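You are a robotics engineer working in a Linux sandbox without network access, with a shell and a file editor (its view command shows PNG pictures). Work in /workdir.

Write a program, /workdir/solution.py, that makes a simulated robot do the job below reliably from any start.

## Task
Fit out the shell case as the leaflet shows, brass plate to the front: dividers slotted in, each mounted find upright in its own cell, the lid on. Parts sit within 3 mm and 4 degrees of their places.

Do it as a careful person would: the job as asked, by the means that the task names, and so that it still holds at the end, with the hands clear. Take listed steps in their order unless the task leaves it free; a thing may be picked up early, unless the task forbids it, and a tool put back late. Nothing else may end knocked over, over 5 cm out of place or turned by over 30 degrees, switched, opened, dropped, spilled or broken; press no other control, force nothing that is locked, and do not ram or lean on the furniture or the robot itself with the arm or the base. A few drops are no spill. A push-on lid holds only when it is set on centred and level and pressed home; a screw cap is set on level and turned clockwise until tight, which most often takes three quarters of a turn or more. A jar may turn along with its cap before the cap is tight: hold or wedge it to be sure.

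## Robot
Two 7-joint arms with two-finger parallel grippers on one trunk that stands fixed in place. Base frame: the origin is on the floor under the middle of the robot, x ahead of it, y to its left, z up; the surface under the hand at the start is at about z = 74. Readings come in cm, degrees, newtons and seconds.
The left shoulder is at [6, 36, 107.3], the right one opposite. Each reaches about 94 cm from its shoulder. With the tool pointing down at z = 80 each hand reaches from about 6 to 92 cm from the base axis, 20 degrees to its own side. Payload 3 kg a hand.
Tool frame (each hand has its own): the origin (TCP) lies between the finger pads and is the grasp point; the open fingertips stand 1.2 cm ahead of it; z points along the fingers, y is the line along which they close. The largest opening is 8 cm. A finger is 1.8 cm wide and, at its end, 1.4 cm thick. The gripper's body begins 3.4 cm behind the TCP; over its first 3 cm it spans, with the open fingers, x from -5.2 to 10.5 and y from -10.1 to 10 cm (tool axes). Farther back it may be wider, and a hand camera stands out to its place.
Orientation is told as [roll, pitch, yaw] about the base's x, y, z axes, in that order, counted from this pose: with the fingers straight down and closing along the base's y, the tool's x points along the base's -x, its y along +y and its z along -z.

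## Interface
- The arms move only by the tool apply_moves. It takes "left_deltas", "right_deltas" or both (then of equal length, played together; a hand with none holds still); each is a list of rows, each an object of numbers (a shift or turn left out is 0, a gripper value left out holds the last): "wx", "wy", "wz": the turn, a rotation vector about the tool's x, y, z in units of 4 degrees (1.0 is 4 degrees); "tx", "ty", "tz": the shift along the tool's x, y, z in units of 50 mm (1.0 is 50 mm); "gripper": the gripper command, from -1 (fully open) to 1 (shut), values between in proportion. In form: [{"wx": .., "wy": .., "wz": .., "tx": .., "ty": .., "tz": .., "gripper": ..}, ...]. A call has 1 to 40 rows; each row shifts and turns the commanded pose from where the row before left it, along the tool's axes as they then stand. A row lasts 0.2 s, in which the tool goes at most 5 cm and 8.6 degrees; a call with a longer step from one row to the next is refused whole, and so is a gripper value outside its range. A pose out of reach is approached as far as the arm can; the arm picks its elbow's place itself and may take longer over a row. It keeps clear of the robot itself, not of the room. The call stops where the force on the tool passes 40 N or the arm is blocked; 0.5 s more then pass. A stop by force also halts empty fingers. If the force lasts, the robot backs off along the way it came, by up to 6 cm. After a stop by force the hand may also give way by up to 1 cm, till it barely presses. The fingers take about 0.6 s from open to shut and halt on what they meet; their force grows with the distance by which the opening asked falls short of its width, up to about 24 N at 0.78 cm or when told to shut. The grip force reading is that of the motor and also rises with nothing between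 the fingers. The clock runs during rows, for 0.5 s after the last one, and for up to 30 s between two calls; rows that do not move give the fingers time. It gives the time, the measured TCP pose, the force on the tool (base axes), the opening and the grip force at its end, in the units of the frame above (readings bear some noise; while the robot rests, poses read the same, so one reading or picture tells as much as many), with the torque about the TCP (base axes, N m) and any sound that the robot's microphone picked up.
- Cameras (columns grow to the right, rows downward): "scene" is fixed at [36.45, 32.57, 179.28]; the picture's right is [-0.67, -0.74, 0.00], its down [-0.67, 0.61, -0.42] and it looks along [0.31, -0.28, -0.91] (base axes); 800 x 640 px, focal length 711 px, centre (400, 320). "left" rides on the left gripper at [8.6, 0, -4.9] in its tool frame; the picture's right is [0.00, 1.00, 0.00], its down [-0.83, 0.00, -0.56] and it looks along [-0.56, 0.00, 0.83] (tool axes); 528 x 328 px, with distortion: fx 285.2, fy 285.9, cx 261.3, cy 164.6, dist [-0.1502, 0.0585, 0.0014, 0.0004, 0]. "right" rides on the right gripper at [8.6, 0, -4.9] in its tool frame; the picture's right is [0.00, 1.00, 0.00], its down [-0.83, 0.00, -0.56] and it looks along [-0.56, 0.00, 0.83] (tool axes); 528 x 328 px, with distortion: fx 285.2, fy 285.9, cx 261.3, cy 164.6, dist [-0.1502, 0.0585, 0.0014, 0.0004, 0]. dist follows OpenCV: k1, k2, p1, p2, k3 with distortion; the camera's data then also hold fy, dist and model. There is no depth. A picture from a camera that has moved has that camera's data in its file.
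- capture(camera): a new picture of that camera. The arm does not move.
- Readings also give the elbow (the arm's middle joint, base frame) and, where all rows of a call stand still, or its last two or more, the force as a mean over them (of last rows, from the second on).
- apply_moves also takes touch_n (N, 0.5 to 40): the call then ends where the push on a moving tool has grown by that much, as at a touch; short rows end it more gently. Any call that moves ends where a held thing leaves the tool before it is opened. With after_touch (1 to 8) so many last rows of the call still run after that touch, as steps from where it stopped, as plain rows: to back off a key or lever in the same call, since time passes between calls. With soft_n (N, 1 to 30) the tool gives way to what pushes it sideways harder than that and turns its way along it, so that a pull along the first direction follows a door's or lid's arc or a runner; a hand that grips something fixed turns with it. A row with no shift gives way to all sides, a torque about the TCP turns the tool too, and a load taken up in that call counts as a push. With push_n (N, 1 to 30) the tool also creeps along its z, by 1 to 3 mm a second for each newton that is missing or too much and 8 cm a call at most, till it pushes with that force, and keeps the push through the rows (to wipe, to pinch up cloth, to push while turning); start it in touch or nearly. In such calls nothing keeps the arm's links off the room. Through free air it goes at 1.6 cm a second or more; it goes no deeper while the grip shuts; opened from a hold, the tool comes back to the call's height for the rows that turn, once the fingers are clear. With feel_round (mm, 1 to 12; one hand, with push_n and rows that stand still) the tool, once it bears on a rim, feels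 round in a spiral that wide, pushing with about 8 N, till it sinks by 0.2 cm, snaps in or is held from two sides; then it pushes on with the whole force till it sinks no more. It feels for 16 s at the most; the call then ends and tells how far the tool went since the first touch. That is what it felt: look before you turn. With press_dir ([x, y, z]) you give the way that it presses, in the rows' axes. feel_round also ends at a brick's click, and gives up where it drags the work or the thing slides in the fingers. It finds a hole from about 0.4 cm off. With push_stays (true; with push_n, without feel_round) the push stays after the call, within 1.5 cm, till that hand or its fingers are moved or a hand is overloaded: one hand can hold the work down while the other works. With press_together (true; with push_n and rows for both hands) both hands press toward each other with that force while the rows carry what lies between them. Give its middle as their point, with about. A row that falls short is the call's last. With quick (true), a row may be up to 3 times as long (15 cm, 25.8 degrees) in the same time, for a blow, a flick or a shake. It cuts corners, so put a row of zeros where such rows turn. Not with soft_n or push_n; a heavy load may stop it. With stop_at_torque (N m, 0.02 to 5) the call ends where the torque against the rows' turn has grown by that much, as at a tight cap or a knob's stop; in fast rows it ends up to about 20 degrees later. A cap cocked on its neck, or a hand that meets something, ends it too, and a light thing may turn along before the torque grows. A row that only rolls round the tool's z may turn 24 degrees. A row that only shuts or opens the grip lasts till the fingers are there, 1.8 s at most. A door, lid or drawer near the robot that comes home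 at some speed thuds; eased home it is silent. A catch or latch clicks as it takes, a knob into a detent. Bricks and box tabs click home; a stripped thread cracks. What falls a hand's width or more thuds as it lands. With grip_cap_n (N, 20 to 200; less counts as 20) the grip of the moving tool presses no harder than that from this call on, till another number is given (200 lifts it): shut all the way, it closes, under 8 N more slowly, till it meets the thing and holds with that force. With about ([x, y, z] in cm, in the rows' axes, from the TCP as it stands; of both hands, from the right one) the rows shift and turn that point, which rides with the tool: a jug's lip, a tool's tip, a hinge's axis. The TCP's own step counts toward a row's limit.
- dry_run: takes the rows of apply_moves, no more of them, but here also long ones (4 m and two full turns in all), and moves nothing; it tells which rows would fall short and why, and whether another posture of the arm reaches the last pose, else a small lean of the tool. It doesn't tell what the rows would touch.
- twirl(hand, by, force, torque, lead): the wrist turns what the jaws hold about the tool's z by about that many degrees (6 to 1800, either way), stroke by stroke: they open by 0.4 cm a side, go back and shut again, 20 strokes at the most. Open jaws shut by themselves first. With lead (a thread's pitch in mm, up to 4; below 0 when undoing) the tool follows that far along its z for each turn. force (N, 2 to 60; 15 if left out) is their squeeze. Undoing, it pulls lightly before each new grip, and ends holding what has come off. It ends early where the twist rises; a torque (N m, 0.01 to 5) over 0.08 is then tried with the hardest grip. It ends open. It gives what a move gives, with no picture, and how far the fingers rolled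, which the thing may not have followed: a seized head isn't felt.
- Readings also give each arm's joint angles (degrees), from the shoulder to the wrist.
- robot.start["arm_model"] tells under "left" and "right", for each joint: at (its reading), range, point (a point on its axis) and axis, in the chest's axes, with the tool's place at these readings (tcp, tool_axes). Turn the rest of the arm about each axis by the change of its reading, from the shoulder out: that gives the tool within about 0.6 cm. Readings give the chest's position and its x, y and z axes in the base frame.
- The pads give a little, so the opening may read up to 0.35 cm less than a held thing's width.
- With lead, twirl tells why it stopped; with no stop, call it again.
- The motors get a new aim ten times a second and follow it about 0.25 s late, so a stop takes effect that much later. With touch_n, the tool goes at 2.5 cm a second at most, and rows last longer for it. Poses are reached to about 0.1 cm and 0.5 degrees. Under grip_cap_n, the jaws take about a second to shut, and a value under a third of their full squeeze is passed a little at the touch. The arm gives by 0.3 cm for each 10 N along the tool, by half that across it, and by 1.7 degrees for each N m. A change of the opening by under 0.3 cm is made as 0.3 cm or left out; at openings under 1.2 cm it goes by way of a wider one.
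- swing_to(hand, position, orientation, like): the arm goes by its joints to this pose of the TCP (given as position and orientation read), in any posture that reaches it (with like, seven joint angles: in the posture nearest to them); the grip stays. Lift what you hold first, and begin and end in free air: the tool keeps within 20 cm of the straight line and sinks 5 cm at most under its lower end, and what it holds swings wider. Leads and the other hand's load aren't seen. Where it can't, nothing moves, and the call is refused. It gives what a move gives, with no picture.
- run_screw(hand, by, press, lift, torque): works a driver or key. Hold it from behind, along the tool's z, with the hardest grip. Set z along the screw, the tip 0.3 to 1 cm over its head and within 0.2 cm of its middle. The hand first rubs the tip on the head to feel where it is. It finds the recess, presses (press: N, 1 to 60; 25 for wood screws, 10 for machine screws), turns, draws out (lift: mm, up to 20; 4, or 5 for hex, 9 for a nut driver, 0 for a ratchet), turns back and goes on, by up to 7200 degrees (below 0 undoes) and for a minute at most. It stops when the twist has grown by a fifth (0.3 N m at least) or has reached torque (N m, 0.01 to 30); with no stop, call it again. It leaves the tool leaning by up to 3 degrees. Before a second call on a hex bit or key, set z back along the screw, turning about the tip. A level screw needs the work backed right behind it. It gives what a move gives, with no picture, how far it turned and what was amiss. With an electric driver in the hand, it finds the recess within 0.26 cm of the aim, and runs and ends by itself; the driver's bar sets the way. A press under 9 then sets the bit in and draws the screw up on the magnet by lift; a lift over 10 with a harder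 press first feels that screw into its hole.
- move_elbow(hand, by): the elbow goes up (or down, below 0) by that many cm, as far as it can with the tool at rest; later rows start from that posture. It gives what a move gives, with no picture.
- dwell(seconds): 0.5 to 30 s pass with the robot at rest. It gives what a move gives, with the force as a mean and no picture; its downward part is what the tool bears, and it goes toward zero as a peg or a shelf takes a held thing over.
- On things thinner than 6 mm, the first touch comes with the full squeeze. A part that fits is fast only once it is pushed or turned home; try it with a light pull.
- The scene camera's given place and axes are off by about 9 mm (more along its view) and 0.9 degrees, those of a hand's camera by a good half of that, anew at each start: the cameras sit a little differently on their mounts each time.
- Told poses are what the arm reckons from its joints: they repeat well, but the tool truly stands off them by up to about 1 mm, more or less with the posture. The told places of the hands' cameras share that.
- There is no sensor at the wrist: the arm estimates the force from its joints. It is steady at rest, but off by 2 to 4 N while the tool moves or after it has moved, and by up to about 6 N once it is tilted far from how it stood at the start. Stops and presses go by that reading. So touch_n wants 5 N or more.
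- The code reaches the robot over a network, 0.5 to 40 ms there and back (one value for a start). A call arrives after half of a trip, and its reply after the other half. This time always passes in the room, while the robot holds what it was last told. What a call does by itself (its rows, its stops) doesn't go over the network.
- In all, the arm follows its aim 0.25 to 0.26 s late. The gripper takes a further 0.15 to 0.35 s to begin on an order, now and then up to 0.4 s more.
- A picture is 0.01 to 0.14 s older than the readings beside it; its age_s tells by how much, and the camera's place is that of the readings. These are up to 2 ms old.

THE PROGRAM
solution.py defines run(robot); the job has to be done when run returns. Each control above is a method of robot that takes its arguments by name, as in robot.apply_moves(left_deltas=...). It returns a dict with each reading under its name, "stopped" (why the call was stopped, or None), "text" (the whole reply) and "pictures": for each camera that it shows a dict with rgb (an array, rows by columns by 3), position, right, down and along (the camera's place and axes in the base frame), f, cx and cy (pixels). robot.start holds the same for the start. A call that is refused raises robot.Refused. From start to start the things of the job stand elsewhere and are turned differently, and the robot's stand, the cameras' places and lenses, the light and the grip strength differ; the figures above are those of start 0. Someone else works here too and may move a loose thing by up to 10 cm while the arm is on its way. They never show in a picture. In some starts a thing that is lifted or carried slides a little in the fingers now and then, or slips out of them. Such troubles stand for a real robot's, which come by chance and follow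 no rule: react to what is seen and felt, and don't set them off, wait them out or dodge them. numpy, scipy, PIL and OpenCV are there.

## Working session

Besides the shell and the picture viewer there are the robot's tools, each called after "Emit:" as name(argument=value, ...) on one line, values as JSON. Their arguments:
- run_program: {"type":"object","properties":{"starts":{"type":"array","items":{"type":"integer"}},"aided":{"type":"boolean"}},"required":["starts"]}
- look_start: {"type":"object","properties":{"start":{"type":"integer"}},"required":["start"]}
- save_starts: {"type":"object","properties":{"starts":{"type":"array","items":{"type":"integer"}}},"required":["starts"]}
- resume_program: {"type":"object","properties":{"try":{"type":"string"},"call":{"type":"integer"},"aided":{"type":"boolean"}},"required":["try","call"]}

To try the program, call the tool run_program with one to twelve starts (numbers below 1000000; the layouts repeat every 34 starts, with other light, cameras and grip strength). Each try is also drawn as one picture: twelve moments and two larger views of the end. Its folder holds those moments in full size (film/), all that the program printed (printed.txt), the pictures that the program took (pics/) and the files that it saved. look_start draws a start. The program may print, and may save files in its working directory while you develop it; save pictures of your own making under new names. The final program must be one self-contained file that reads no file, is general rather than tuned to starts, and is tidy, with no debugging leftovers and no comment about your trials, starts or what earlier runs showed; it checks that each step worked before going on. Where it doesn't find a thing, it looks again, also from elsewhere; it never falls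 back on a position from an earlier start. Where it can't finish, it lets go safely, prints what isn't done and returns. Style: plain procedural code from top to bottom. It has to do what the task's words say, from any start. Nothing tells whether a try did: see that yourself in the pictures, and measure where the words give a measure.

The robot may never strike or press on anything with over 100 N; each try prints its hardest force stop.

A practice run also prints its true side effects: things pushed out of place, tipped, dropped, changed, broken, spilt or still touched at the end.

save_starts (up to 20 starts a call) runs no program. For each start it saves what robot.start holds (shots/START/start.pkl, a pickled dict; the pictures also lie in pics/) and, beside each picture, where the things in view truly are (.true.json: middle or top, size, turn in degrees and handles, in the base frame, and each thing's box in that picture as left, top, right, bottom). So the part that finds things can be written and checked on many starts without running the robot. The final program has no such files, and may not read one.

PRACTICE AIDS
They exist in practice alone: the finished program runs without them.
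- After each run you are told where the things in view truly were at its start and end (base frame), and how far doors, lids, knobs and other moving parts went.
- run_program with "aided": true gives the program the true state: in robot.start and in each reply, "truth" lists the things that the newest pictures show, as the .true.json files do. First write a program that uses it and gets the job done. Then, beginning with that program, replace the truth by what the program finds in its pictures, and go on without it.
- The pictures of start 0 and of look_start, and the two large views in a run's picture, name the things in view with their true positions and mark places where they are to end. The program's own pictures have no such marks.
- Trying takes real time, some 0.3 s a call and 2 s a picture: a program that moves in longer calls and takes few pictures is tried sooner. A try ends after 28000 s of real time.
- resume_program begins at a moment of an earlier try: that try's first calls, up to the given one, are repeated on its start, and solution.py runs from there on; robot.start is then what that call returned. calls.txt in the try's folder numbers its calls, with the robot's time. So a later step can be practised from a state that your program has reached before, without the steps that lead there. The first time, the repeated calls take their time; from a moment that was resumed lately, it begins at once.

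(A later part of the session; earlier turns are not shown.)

```bash
cd /workdir; ls; wc -l src/*; cat mk.sh
```

```text
__pycache__
cam.py
data.py
dv.py
e1.py
e10.py
e11.py
e2.py
e3.py
e4.py
e5.py
e6.py
e7.py
e8.py
e9.py
fit0.py
lf.py
lib0.py
m0_left.npy
m0_right.npy
mk.sh
mkstate.py
mont.py
old_case_part.txt
p.py
pics
runs
shots
solution.py
src
start0
state.py
t1.py
t10.py
t11.py
t12.py
t13.py
t14.py
t15.py
t16.py
t17.py
t18.py
t19.py
t2.py
t20.py
t21.py
t22.py
t23.py
t24.py
t3.py
t4.py
t5.py
t6.py
t7.py
t8.py
t9.py
tr.py
v
   94 src/a_head.py
   85 src/b_geom.py
  127 src/c_motion.py
  176 src/d_vision.py
   43 src/dbg.py
  185 src/e_parts.py
  129 src/f_survey.py
  221 src/g_looks.py
  144 src/h_dividers.py
  216 src/i_finds.py
   95 src/j_lid.py
 1515 total
#!/bin/bash
# usage: mk.sh experiment.py
cd /workdir; cat src/[a-z]_*.py src/dbg.py "$@" > solution.py; python3 -m py_compile solution.py
```

```bash
cd /workdir; cat src/a_head.py src/b_geom.py src/c_motion.py
```

```text
"""Fits out the shell case: long dividers, short dividers, nine mounted finds, lid.

Lengths are in cm and angles in degrees. A pose is a 4 x 4 matrix in the base frame. A part's
origin is the middle of its underside; the case's x axis points away from its brass plate.
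"""
from itertools import product

import cv2
import numpy as np
from scipy import ndimage
from scipy.spatial.transform import Rotation

# The robot.
SHOULDER = {"left": np.array([6.0, 36.0, 107.3]), "right": np.array([6.0, -36.0, 107.3])}
SIDE = {"left": 1, "right": -1}
OTHER = {"left": "right", "right": "left"}
ARM_LENGTH = 71.9
WRIST_BACK, WRIST_ASIDE = 20.7, 8.8
WRIST_MIDDLE, WRIST_SWING = 45.0, 147.0
FINGERTIP = 1.2
MAX_GAP = 8.0
CAMERA_PLACE = np.array([8.6, 0.0, -4.9])
CAMERA_AXIS = np.array([-0.562, 0.0, 0.827])
TOOL_DOWN = np.diag([-1.0, 1.0, -1.0])
UP = np.array([0.0, 0.0, 1.0])
TOUCH = 6.0

# The parts.
TABLE = 74.0
CLEAR = TABLE + 10
BOARD_HALF, BOARD_THICK = (17.0, 13.0), 0.8
HOLDERS_AHEAD, HOLDER_HALF = (9.8, 14.6), (1.2, 10.7)
CASE_HALF, CASE_INSIDE, CASE_HEIGHT, CASE_FLOOR = (10.3, 11.5), (9.1, 10.3), 4.6, 1.2
CASE_DEPTH = CASE_HEIGHT - CASE_FLOOR
CELL_PITCH = (6.2, 7.0)
LABEL_AHEAD, LABEL_HALF = 2.3, (0.44, 2.9)
DIVIDER_LENGTH = {"long": 21.3, "short": 18.9}
DIVIDER_THICK, DIVIDER_HEIGHT = 0.4, 2.6
MOUNT_RADIUS, MOUNT_HEIGHT = 1.9, 1.2
LID_LIP, LID_TOP, LID_FRAME, KNOB_TOP = 0.6, 1.4, 1.9, 3.4
FELT = np.array([170.0, 157.0, 122.0])

# The leaflet's plan: where the dividers stand, and the finds from the far left to the near right.
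SLOTS = [("long", (3.1, 0.0), 0.0), ("long", (-3.1, 0.0), 0.0), ("short", (0.0, 3.5), 90.0), ("short", (0.0, -3.5), 90.0)]
FINDS = ["pink scallop", "green sea glass", "white sand dollar",
         "brown cockle", "orange starfish", "purple scallop",
         "blue sea glass", "beige whelk", "yellow cockle"]

# Per find: the shell's red, green and blue share and brightness; the dark share near it and farther out.
FIND_LOOKS = {"pink scallop": (0.447, 0.288, 0.265, 1.14, 0.07, 0),
              "green sea glass": (0.257, 0.444, 0.299, 0.77, 0.50, 0),
              "white sand dollar": (0.347, 0.341, 0.313, 1.30, 0.13, 0),
              "brown cockle": (0.463, 0.323, 0.214, 0.70, 0.29, 0),
              "orange starfish": (0.499, 0.330, 0.171, 1.25, 0.25, 0),
              "purple scallop": (0.357, 0.268, 0.374, 0.72, 0.11, 0),
              "blue sea glass": (0.208, 0.331, 0.461, 0.90, 0.55, 0),
              "beige whelk": (0.399, 0.338, 0.261, 1.03, 0.58, 0),
              "yellow cockle": (0.452, 0.387, 0.161, 1.07, 0.25, 0)}
LOOKS_SPREAD, LOOKS_MOST = (0.018, 0.01, 0.018, 0.18, 0.12, 0.12), (99, 99, 99, 6, 5, 5)

# The shells, turned as in the leaflet: their rims (half or a fifth of a regular one), where ribs meet.
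SHELL_RIM = {
    "green sea glass": ((0.06, -1.63), (0.9, -1.0), (1.25, -0.31), (1.12, 0.08), (-0.02, 1.31), (-0.45, 1.5),
                        (-0.89, 1.06), (-0.99, 0.4), (-0.75, -0.75), (-0.49, -1.43), (-0.26, -1.66)),
    "blue sea glass": ((0.25, -1.4), (0.72, -0.96), (1.09, 0.06), (1.11, 0.47), (0.68, 1.24), (-0.03, 1.66),
                       (-0.82, 0.99), (-1.05, 0.3), (-0.67, -0.56), (0.0, -1.29)),
    "beige whelk": ((0, -1.78), (0.65, -1.22), (0.72, -0.72), (0.1, 1.3), (-0.1, 1.3), (-0.72, -0.72), (-0.65, -1.22)),
    "cockle": ((1.44, 0), (1.33, 0.93), (0.84, 1.48), (0.34, 1.65), (0.11, 1.61), (-0.21, 1.63), (-0.43, 1.49),
               (-0.7, 1.44), (-0.84, 1.24), (-1.12, 1.08), (-1.2, 0.81), (-1.41, 0.57), (-1.39, 0.3), (-1.49, 0)),
    "scallop": ((1.7, 0), (1.68, 0.65), (1.25, 0.8), (0.9, 1.57), (0.5, 1.93), (0, 2.05), (-0.69, 1.88),
                (-1.41, 1.18), (-1.62, 0.5), (-1.66, 0)),
    "orange starfish": ((1.75, -0.2), (1.75, 0.2), (0.93, 0.68))}
RIM_HEIGHT = 1.4
HINGE = {"scallop": 1.55, "cockle": 1.5}
FIVEFOLD = ("orange starfish", "white sand dollar")
PETAL_ANGLE = 54.0

# How the work is done: the case's place, the TCP's height on a part, the fingertips' in a cell.
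CASE_WORKS_AT, MOST_PULL = 65.0, 9.0
DIVIDER_GRIPS, END_AHEAD, DIVIDER_GAP, DIVIDER_CARRY = (2.2, 2.8), 7.6, 1.8, TABLE + 11
KNOB_GRIP, LID_CARRY = 2.8, TABLE + 10.5
FIND_GRIP, FIND_GAP, FIND_CARRY = 2.0, 4.8, TABLE + 7.6
CELL_YAWS = (38, -38, 142, -142)
TIPS_IN_MIDDLE, TIPS_AT_WALL = 0.9, 1.6
PRESS_GAP = 2.0

# What the program knows at the moment; run() fills it.
world = {}


class Trouble(Exception):
    """A step cannot be finished."""


# ---------------------------------------------------------------- geometry

def turned(vector):
    return Rotation.from_rotvec(vector, degrees=True).as_matrix()


def turn_vector(matrix):
    return Rotation.from_matrix(matrix[:3, :3]).as_rotvec(degrees=True)


def pose_of(position=(0, 0, 0), turn=np.eye(3)):
    pose = np.eye(4)
    pose[:3, :3], pose[:3, 3] = turn, position
    return pose


def flat_pose(position, yaw=0.0):
    return pose_of(position, turned(UP * yaw))


def shifted(pose, shift):
    return pose_of(shift) @ pose


def at_height(pose, z):
    return shifted(pose, UP * (z - pose[2, 3]))


def nudged(pose, change):
    """The pose turned by change[:3] and shifted by change[3:] in its own axes."""
    return pose @ pose_of(change[3:], turned(change[:3]))


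def inverse(pose):
    return np.linalg.inv(pose)


def carried(pose, points):
    return np.asarray(points, float) @ pose[:3, :3].T + pose[:3, 3]


def unit(vectors):
    return vectors / np.maximum(np.linalg.norm(vectors, axis=-1, keepdims=True), 1e-9)


def wrapped(angle, period=360.0):
    return (angle + period / 2) % period - period / 2


def heading(vector):
    return np.degrees(np.arctan2(vector[1], vector[0]))


def tilt_and_yaw(turn):
    """Splits a turn into a yaw followed by a tilt about a level axis."""
    axis = turn[:3, 2]
    tilt = unit(np.cross(UP, axis)) * np.degrees(np.arccos(np.clip(axis[2], -1, 1)))
    return tilt, heading(turned(-tilt) @ turn[:3, 0])


def tilt_of(pose):
    return np.degrees(np.arccos(np.clip(pose[2, 2], -1, 1)))


def yaw_of(pose):
    return tilt_and_yaw(pose)[1]


def apart(first, second):
    """Distance and angle between two poses."""
    step = inverse(first) @ second
    return np.linalg.norm(step[:3, 3]), np.linalg.norm(turn_vector(step))


def beyond_edge(pose, half, points):
    """How far points lie outside a rectangle, as seen from above; negative inside."""
    over = np.abs(carried(inverse(pose), points)[..., :2]) - half
    return np.linalg.norm(np.maximum(over, 0), axis=-1) + np.minimum(over.max(-1), 0)


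def tool_pose(position, yaw=0.0, lean=0.0):
    """Fingers down; a positive lean about their closing line lifts the camera's side."""
    return pose_of(position, turned(UP * yaw) @ turned([0, lean, 0]) @ TOOL_DOWN)


# ---------------------------------------------------------------- moving the arms

def reading(hand, name):
    return world["reply"][f"{hand}_{name}"]


def tool_now(hand):
    turn = Rotation.from_euler("xyz", reading(hand, "orientation"), degrees=True).as_matrix()
    return pose_of(reading(hand, "position"), turn @ TOOL_DOWN)


def bearing(hand, position):
    return heading(np.asarray(position) - SHOULDER[hand])


def tool_angles(hand, pose):
    """Tilt and yaw of the tool, the yaw counted the way that the wrist can turn."""
    tilt, yaw = tilt_and_yaw(pose[:3, :3] @ TOOL_DOWN)
    middle = bearing(hand, pose[:3, 3]) - SIDE[hand] * WRIST_MIDDLE
    return tilt, middle + wrapped(yaw - middle)


def spare_reach(hand, pose):
    """How much arm is left at this pose; negative where the arm or the wrist falls short."""
    middle = bearing(hand, pose[:3, 3]) - SIDE[hand] * WRIST_MIDDLE
    if abs(tool_angles(hand, pose)[1] - middle) > WRIST_SWING:
        return -99.0
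    axis = pose[:3, 2]
    flange = pose[:3, 3] - WRIST_BACK * axis - SHOULDER[hand]
    along = flange @ axis
    across = np.linalg.norm(flange - along * axis) - WRIST_ASIDE
    return ARM_LENGTH - np.hypot(along, across)


def way_between(hand, start, end, step, turn):
    """Evenly spaced poses from start (left out) to end."""
    (tilt0, yaw0), (tilt1, yaw1) = tool_angles(hand, start), tool_angles(hand, end)
    shift = end[:3, 3] - start[:3, 3]
    angle = np.hypot(np.linalg.norm(tilt1 - tilt0), yaw1 - yaw0)
    count = int(np.ceil(max(np.linalg.norm(shift) / step, angle / turn, 1)))
    return [pose_of(start[:3, 3] + part * shift,
                    turned(tilt0 + part * (tilt1 - tilt0))
                    @ turned(UP * (yaw0 + part * (yaw1 - yaw0))) @ TOOL_DOWN)
            for part in np.arange(1, count + 1) / count]


def send(hand, rows, **options):
    world["reply"] = world["robot"].apply_moves(**{f"{hand}_deltas": rows}, **options)
    return world["reply"]["stopped"]


def move(hand, *goals, step=4.0, turn=7.0, rest=1, **options):
    """Takes the tool through the goals in straight lines; tells whether it got to the last."""
    way = [world["aim"][hand]]
    for goal in goals:
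        way += way_between(hand, way[-1], goal, step, turn)
    way += [way[-1]] * rest
    for first in range(0, len(way) - 1, 40):
        part = way[first:first + 41]
        steps = [inverse(a) @ b for a, b in zip(part, part[1:])]
        rows = [dict(zip(("wx", "wy", "wz", "tx", "ty", "tz"),
                         np.r_[turn_vector(s) / 4, s[:3, 3] / 5].round(6).tolist())) for s in steps]
        stopped = send(hand, rows, **options)
        distance, angle = apart(part[-1], tool_now(hand))
        if stopped or distance > 0.6 or angle > 2.5:
            world["aim"][hand] = tool_now(hand)
            return False
        world["aim"][hand] = part[-1]
    return True


def settle(hand, goal, within=0.05, tries=4):
    """Corrects what the joints leave over at a goal."""
    for _ in range(tries):
        now = tool_now(hand)
        distance, angle = apart(now, goal)
        if distance < within and angle < 6 * within:
            return
        error = inverse(now) @ goal
        move(hand, nudged(world["aim"][hand], 0.6 * np.r_[turn_vector(error), error[:3, 3]]))


def set_gap(hand, gap, **options):
    send(hand, [{"gripper": float(1 - 2 * gap / MAX_GAP)}] * 3, **options)
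    if gap == 0 or world["holding"] == hand:
        world["holding"] = hand if gap == 0 else None
    return reading(hand, "finger_gap")


def creep(hand, goal, step=0.3, turn=0.5):
    """Goes on in short steps, each making up for the last one's error; False at a touch."""
    planned = tool_now(hand)
    for target in way_between(hand, planned, goal, step, turn):
        error = inverse(tool_now(hand)) @ planned
        if error[2, 3] > 0.25:
            return False
        aim = nudged(world["aim"][hand] @ inverse(planned) @ target, 0.8 * np.r_[turn_vector(error), error[:3, 3]])
        if not move(hand, aim, touch_n=TOUCH):
            return False
        planned = target
    return True


def rise(hand, height, step=1.0):
    """Straight up to a height, if the hand is below it."""
    aim = world["aim"][hand]
    return aim[2, 3] >= height or move(hand, at_height(aim, height), step=step)


def park(hand):
    place = tool_pose((42, SIDE[hand] * 40, 100))
    if apart(world["aim"][hand], place)[0] > 1:
        rise(hand, CLEAR + 4, step=3)
        move(hand, place)


def travel(hand, goal, height=CLEAR, step=4.0):
    """Up, over and down to a goal, with the other hand out of the way."""
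    park(OTHER[hand])
    start = world["aim"][hand]
    way = [at_height(pose, height) for pose in (start, goal) if pose[2, 3] < height - 0.01]
    return move(hand, *way, goal, step=step, rest=3)


def nearer_hand(point):
    return "left" if point[1] > 0 else "right"
```

```bash
cd /workdir; cat src/d_vision.py src/e_parts.py
```

```text
# ---------------------------------------------------------------- cameras

def tints(colours):
    """Shares of red, green and blue."""
    return (colours + 4) / (colours.sum(-1, keepdims=True) + 12)


def warmth(colours):
    return tints(colours) @ np.float32([1, 0, -1])


def view_of(picture, camera, tool=None, gap=MAX_GAP):
    axes = np.array([picture["right"], picture["down"], picture["along"]], float).T
    told = pose_of(picture["position"], Rotation.from_matrix(axes).as_matrix())
    return {"camera": camera, "told": told, "pose": nudged(told, world["mount"][camera]),
            "image": picture["rgb"].astype(np.float32) * world["gains"][camera],
            "focal": np.array([picture["f"], picture.get("fy", picture["f"])], float),
            "centre": np.array([picture["cx"], picture["cy"]], float),
            "dist": np.array(picture.get("dist", np.zeros(5)), float), "tool": tool, "gap": gap}


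def look(camera):
    picture = world["robot"].capture(camera=camera)["pictures"][camera]
    if camera == "scene":
        return view_of(picture, camera)
    return view_of(picture, camera, tool_now(camera), reading(camera, "finger_gap"))


def project(view, points, camera_pose=None):
    """Pixels of points; those behind or far beside the camera land outside the picture."""
    local = carried(inverse(view["pose"] if camera_pose is None else camera_pose), points)
    depth = np.maximum(local[..., 2], 0.01)
    x, y = np.clip(local[..., 0] / depth, -1.5, 1.5), np.clip(local[..., 1] / depth, -1.5, 1.5)
    k1, k2, p1, p2, k3 = view["dist"]
    r2 = x * x + y * y
    radial = 1 + r2 * (k1 + r2 * (k2 + r2 * k3))
    bent = np.stack([x * radial + 2 * p1 * x * y + p2 * (r2 + 2 * x * x),
                     y * radial + p1 * (r2 + 2 * y * y) + 2 * p2 * x * y], -1)
    return bent * view["focal"] + view["centre"]


def sample(image, pixels):
    """The image's values at an array of pixels, rows by columns by 2."""
    return cv2.remap(image, pixels.astype(np.float32), None, cv2.INTER_LINEAR, borderMode=cv2.BORDER_REPLICATE)


def open_pixels(view):
    """Mask of the pixels that the hand's own fingers do not cover."""
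    if "open" not in view:
        mask = np.ones(view["image"].shape[:2], np.uint8)
        if view["tool"] is not None:
            for side in (-1, 1):
                for low, high in (((-0.1, 1.55, 1.35), (-0.1, 1.55, -0.7)), ((-0.1, 1.55, -0.6), (0.6, 2.8, -3.0))):
                    corners = [(x, side * (view["gap"] / 2 + y), z)
                               for x in (-1.1, 1.1) for inner, outer, z in (low, high) for y in (inner, outer)]
                    pixels = project(view, carried(view["tool"], corners))
                    cv2.fillConvexPoly(mask, cv2.convexHull(pixels.astype(np.int32)), 0)
        mask[:3], mask[-3:], mask[:, :3], mask[:, -3:] = 0, 0, 0, 0
        view["open"] = cv2.erode(mask, np.ones((5, 5), np.uint8)).astype(np.float32)
    return view["open"]


def in_sight(view, pixels):
    return sample(open_pixels(view), pixels.reshape(-1, 1, 2) if pixels.ndim == 2 else pixels).reshape(pixels.shape[:-1]) > 0.9


def plane_points(pose, half, grain):
    """A grid on the pose's xy plane: rows follow its y, columns its x."""
    xs, ys = (np.arange(-round(h / grain), round(h / grain) + 1) * grain for h in half)
    x, y = np.meshgrid(xs, ys)
    return carried(pose, np.stack([x, y, 0 * x], -1))


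def top_view(view, points):
    """The colours at a grid of points, and which of them are in sight."""
    pixels = project(view, points)
    return sample(view["image"], pixels), in_sight(view, pixels)


def looking_at(target, distance, yaw=0.0, lean=0.0):
    """The tool pose whose camera has the target in the middle of its picture."""
    pose = tool_pose(target, yaw, lean)
    return pose @ pose_of(-CAMERA_PLACE - distance * CAMERA_AXIS)


# ---------------------------------------------------------------- fitting outlines

def edge(points, along, outward, colour):
    """Outline samples: point, direction, outward direction, and the colour that rises outward."""
    points = np.atleast_2d(points)
    return np.hstack([points] + [np.broadcast_to(v, (len(points), np.shape(v)[-1])) for v in (along, outward, colour)])


def straight_edge(middle, along, half, outward, colour, spacing=0.4):
    steps = np.linspace(-half, half, max(2, int(2 * half / spacing) + 1))
    return edge(np.asarray(middle, float) + np.outer(steps, along), along, outward, colour)


def hidden(points, eye, boxes):
    """Which points lie behind one of the boxes, each a pose of its middle and half sizes."""
    behind = np.zeros(len(points), bool)
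    for pose, half in boxes:
        start, end = carried(inverse(pose), eye), carried(inverse(pose), points)
        with np.errstate(divide="ignore", invalid="ignore"):
            low, high = ((side * (np.array(half) - 0.03) - start) / (end - start) for side in (-1, 1))
        enter, leave = np.minimum(low, high).max(1), np.maximum(low, high).min(1)
        behind |= (enter < leave) & (enter < 1) & (leave > 0)
    return behind


def find_edges(view, pose, outline, width):
    """Seeks each outline sample in the picture, across its edge and within width pixels."""
    edges = outline(carried(inverse(pose), view["pose"][:3, 3]))
    edges = edges[~hidden(carried(pose, edges[:, :3]), view["pose"][:3, 3], view.get("screens", []))]
    points = edges[:, :3]
    pixels, ahead, outside = (project(view, carried(pose, points + 0.02 * v)) for v in (0, edges[:, 3:6], edges[:, 6:9]))
    along = unit(ahead - pixels)
    normals = along[:, ::-1] * (-1, 1)
    normals *= np.where(((outside - pixels) * normals).sum(1) < 0, -1, 1)[:, None]
    keep = in_sight(view, pixels)
    edges, pixels, along, normals = edges[keep], pixels[keep], along[keep], normals[keep]
    if not keep.any():
        return {"points": points[:0], "pixels": pixels, "normals": normals, "found": keep[:0]}
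    steps = np.arange(-width - 2, width + 2.01, 0.25)
    line = pixels[:, None] + steps[:, None] * normals[:, None]
    colours = sum(sample(view["image"], line + k * along[:, None]) for k in (-1.5, -0.5, 0.5, 1.5)) / 4
    slopes = 4 * ndimage.gaussian_filter1d(np.dstack([colours, 400 * warmth(colours)]), 3, axis=1, order=1)
    weights = edges[:, None, 9:]
    rise = np.where(weights.any(-1), (slopes * weights).sum(-1), 0.6 * np.linalg.norm(slopes, axis=-1)) * in_sight(view, line)
    peak = (rise[:, 8:-8] >= rise[:, 7:-9]) & (rise[:, 8:-8] > rise[:, 9:-7])
    best = (rise[:, 8:-8] * peak * (1 - 0.5 * (steps[8:-8] / width) ** 2)).argmax(1) + 8
    rows = np.arange(len(best))
    before, top, after = (rise[rows, best + k] for k in (-1, 0, 1))
    offset = steps[best] + 0.125 * np.clip((before - after) / np.minimum(before - 2 * top + after, -1e-6), -2, 2)
    return {"points": edges[:, :3], "pixels": pixels + offset[:, None] * normals, "normals": normals,
            "found": (top > 2.5) & peak[rows, best - 8]}


def fit_outline(views, pose, outline, spread, widths=(12, 6, 3, 2), mount_spread=None, slack=0.0):
    """Moves a part's pose till its outline lies on the pictures' edges.

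    spread tells how far each of the six freedoms may be off. With mount_spread the camera's
    place on its hand is fitted too. Gives the pose, the share of the outline in sight that was
    matched, and how uncertain each freedom remains.
    """
    camera = views[0]["camera"]
    spread = np.r_[spread, np.zeros(6) if mount_spread is None else mount_spread]
    free = np.flatnonzero(spread)
    values = np.zeros(12)

    def misses(values):
        moved = nudged(pose, values[:6])
        return np.concatenate([
            ((project(view, carried(moved, seen["points"]), nudged(view["told"], mount + values[6:]))
              - seen["pixels"]) * seen["normals"]).sum(1) for view, seen in zip(views, sought)])

    mount = world["mount"][camera]
    for width in widths:
        for view in views:
            view["pose"] = nudged(view["told"], mount + values[6:])
        sought = [find_edges(view, nudged(pose, values[:6]), outline, width) for view in views]
        found = np.concatenate([seen["found"] for seen in sought])
        if found.sum() < 8:
            return pose, 0.0, spread[:6]
        miss = misses(values)
        slopes = np.stack([(misses(values + 0.01 * np.eye(12)[k]) - miss) / 0.01 for k in free], 1)
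        change = np.zeros(len(free))
        for scale in np.geomspace(width, max(0.5, width / 6), 8):
            weight = found / (1 + ((miss + slopes @ change) / scale) ** 2) ** 2
            normal = slopes.T @ (weight[:, None] * slopes) + np.diag(spread[free] ** -2)
            change = -np.linalg.solve(normal, slopes.T @ (weight * miss) + values[free] / spread[free] ** 2)
        values[free] += change
    world["mount"][camera] = mount + values[6:]
    doubt = np.zeros(12)
    doubt[free] = np.sqrt(np.diag(np.linalg.inv(normal)))
    return nudged(pose, values[:6]), np.mean(found & (np.abs(misses(values)) < max(1.2, slack))), doubt[:6]


# ---------------------------------------------------------------- the parts' outlines

# Weights of red, green, blue and warmth that rise across an edge.
LESS_TEAL = (1.0, 0.0, -1.0, 0.0)
MORE_TEAL = (-1.0, 0.0, 1.0, 0.0)
WARMER = (0.0, 0.0, 0.0, 1.0)
GREENER = (-0.5, 1.0, -0.5, 0.0)
LESS_BLUE = (0.0, 0.0, -1.0, 0.0)
BRIGHTER = (0.4, 0.4, 0.2, 0.0)
DARKER = (-0.3, -0.5, -0.3, 0.0)
ANY_CHANGE = (0.0, 0.0, 0.0, 0.0)
ON_TABLE = (0, 0, 3, 2, 2, 0)


def walls():
    """For each wall of an upright box: its axis, its outward direction and its direction."""
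    return [(k, side * np.eye(3)[k], np.eye(3)[1 - k]) for k in (0, 1) for side in (-1, 1)]


def box_outline(eye, half, bottom, top, colour, spacing=0.4):
    """The silhouette of an upright box as seen from the eye."""
    edges = []
    for k, outward, along in walls():
        facing = eye @ outward > half[k]
        edges.append(straight_edge(outward * half[k] + UP * (bottom if facing else top), along,
                                   max(half[1 - k] - 0.4, 0.4 * half[1 - k]), outward, colour, spacing))
        for side in (-1, 1):
            if facing and side * eye @ along < half[1 - k]:
                corner = outward * half[k] + side * along * half[1 - k] + UP * (top + bottom) / 2
                edges.append(straight_edge(corner, UP, 0.35 * (top - bottom), side * along, colour, 0.3))
    return np.vstack(edges)


def sighted_at(points, eye, height):
    """Where the lines from the eye to the points pass a height."""
    return points + (eye - points) * ((height - points[:, 2]) / (eye[2] - points[:, 2]))[:, None]


def inside_case(edges, eye):
    """Those edges that the eye sees through the case's opening."""
    at_rim = sighted_at(edges[:, :3], eye, CASE_HEIGHT)
    return edges[(edges[:, 2] >= CASE_HEIGHT) | (np.abs(at_rim[:, :2]) < np.array(CASE_INSIDE) - 0.15).all(1)]


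def case_outline(eye):
    """The case's silhouette, and the border of what shows of its floor between the slots."""
    inner = []
    for k, outward, along in walls():
        base = outward * CASE_INSIDE[k] + UP * (CASE_HEIGHT if eye @ outward > CASE_INSIDE[k] else CASE_FLOOR + 0.02)
        inner += [straight_edge(base + along * cell * CELL_PITCH[1 - k], along, CELL_PITCH[1 - k] / 2 - 0.7, -outward, LESS_TEAL)
                  for cell in (-1, 0, 1)]
    return np.vstack([box_outline(eye, CASE_HALF, 0, CASE_HEIGHT, LESS_TEAL), inside_case(np.vstack(inner), eye)])


def empty_case_outline(eye):
    """The case with the labels on its floor."""
    labels = [straight_edge(np.array([row * CELL_PITCH[0] + LABEL_AHEAD, column * CELL_PITCH[1], CASE_FLOOR])
                            + outward * LABEL_HALF[k], along, LABEL_HALF[1 - k] - 0.25, outward, LESS_BLUE, 0.7)
              for k, outward, along in walls() for row in (-1, 0, 1) for column in (-1, 0, 1)]
    return np.vstack([case_outline(eye), inside_case(np.vstack(labels), eye)])


def grid_outline(eye):
    """The edges of the tops of the four dividers in the case."""
    return np.vstack([straight_edge(outward * (CELL_PITCH[k] + side * DIVIDER_THICK) / 2 + UP * (CASE_FLOOR + DIVIDER_HEIGHT),
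                                    along, CASE_INSIDE[1 - k] - 1, side * outward, DARKER)
                      for k, outward, along in walls() for side in (-1, 1)])


def lid_outline(eye, bottom=LID_LIP, top=LID_TOP):
    inside = np.array(CASE_HALF) - LID_FRAME
    inner = [straight_edge(outward * inside[k] + UP * top, along, inside[1 - k] - 0.5, -outward,
                           LESS_TEAL if eye @ outward > inside[k] else DARKER) for k, outward, along in walls()]
    return np.vstack([box_outline(eye, CASE_HALF, bottom, top, LESS_TEAL), *inner])


def shut_case_outline(eye):
    return lid_outline(eye, 0, CASE_HEIGHT - LID_LIP + LID_TOP)


def board_outline(eye):
    return box_outline(eye, BOARD_HALF, 0, BOARD_THICK, WARMER, 0.8)


def divider_outline(kind):
    return lambda eye: box_outline(eye, (DIVIDER_THICK / 2, DIVIDER_LENGTH[kind] / 2), 0, DIVIDER_HEIGHT, WARMER, 0.3)


def end_outline(kind, colour):
    """A divider's -y end and the top edges that lead to it, as seen from straight above."""
    across, along, _ = np.eye(3)
    end = -DIVIDER_LENGTH[kind] / 2
    edges = [straight_edge((0, end, 0), across, 0.12, -along, colour, 0.015)]
    edges += [straight_edge((side * DIVIDER_THICK / 2, end + 3, DIVIDER_HEIGHT), along, 2.8, side * across, colour, 0.12)
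              for side in (-1, 1)]
    return lambda eye: np.vstack(edges)


def mount_outline(eye):
    """The silhouette of a find's dark mount."""
    angles = np.radians(np.arange(0, 360, 7.5))
    outward = np.stack([np.cos(angles), np.sin(angles), 0 * angles], 1)
    facing = outward @ eye - MOUNT_RADIUS
    rim = (MOUNT_RADIUS - 0.02) * outward + np.where(facing > 0, 0, MOUNT_HEIGHT)[:, None] * UP
    return edge(rim, np.cross(UP, outward), outward, BRIGHTER)


def round_outline(name):
    """What shows of a find however it is turned: its mount, or the scallop that hides the mount."""
    if "scallop" not in name:
        return mount_outline
    outward = unit(mount_outline(UP)[:, :3] * (1, 1, 0))
    return lambda eye: edge(1.8 * outward + RIM_HEIGHT * UP, np.cross(UP, outward), outward, GREENER)


def shell_corners(name):
    """The corners of a shell's rim, anticlockwise."""
    kind = name.split()[-1]
    corners = np.array(SHELL_RIM[kind if kind in HINGE else name])
    if kind in HINGE:
        corners = np.vstack([corners[:-1], corners[:0:-1] * (1, -1)])
    if name in FIVEFOLD:
        corners = np.vstack([corners @ turned(UP * 72 * k)[:2, :2].T for k in range(5)])
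    return np.c_[corners, np.full(len(corners), RIM_HEIGHT)]


def find_outline(name):
    """A find as seen from above: the shell's rim, and the mount where it shows beyond that."""
    if name == "white sand dollar":
        return mount_outline
    corners = shell_corners(name)
    colour = GREENER if "scallop" in name else DARKER
    rim = [straight_edge((a + b) / 2, unit(b - a), 0.35 * np.linalg.norm(b - a), np.cross(unit(b - a), UP), colour, 0.1)
           for a, b in zip(corners, np.roll(corners, -1, 0))]

    def outline(eye):
        mount = mount_outline(eye)
        level = sighted_at(mount[:, :3], eye, RIM_HEIGHT)
        inside = [cv2.pointPolygonTest(corners[:, :2].astype(np.float32), (x, y), True) for x, y, _ in level.tolist()]
        return np.vstack(rim + [mount[np.array(inside) < -0.12]])
    return outline


def ring_colours(view, pose, height, radii):
    """The colours on rings round a find's middle at every half degree, and their places as x + iy."""
    places = np.outer(radii, np.exp(1j * np.radians(np.arange(0, 360, 0.5))))
    points = np.stack([places.real, places.imag, np.full(places.shape, height)], -1)
    return top_view(view, carried(pose, points))[0], places


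def shell_turn(view, name, pose):
    """By about how much a find is turned against the given pose, from a view from above."""
    kind = name.split()[-1]
    if kind in HINGE:
        radii = np.arange(0.5, 1.35, 0.025)
        colours, places = ring_colours(view, pose, 1.7, radii)
        shade = ndimage.gaussian_filter(np.log(colours.sum(-1) + 1), (1, 3), mode=("nearest", "wrap"))
        slope = np.gradient(shade, radii, axis=0) + 1j * np.gradient(shade, np.radians(0.5), axis=1) / radii[:, None]
        seen = -slope ** 2 / (np.abs(slope) ** 2 + np.median(np.abs(slope)) ** 2)
        ribs = (places - HINGE[kind]) / places
        expected = (ribs / np.abs(ribs)) ** 2 * (np.abs(places - HINGE[kind]) > 0.7)
    elif name == "white sand dollar":
        colours, places = ring_colours(view, pose, 1.8, np.arange(0.4, 1.0, 0.025))
        seen = ndimage.grey_closing(colours.sum(-1), (1, 31), mode="wrap") - colours.sum(-1)
        expected = np.cos(5 * (np.angle(places) - np.radians(PETAL_ANGLE)))
    else:
        colours, places = ring_colours(view, pose, RIM_HEIGHT, np.arange(0.3, 1.8, 0.025))
        low, high = np.percentile(colours.max(-1), (12, 88))
        seen = np.clip(4 * (colours.max(-1) - low) / (high - low) - 0.8, 0, 1)
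        corners = shell_corners(name) @ (1, 1j, 0)
        expected = np.abs(places) < np.interp(np.angle(places), np.angle(corners), np.abs(corners), period=2 * np.pi)
    match = np.fft.ifft(np.fft.fft(seen) * np.fft.fft(expected).conj()).real.sum(0)
    return wrapped(0.5 * match.argmax(), 72 if name in FIVEFOLD else 360)


def fit_find(view, name, pose, tilt=0.0):
    """A find's pose from a view from above, and the share of its outline that was matched."""
    outline = find_outline(name)
    pose = fit_outline([view], pose, round_outline(name), (0, 0, 0, 1, 1, 0), (12, 8, 6))[0]
    for widths in ((5, 3), (3, 2, 1.5)):
        pose = nudged(pose, (0, 0, shell_turn(view, name, pose), 0, 0, 0))
        pose, share, _ = fit_outline([view], pose, outline, (tilt, tilt, 4 * (outline is not mount_outline), 1, 1, 0.05), widths)
    return pose, share
```

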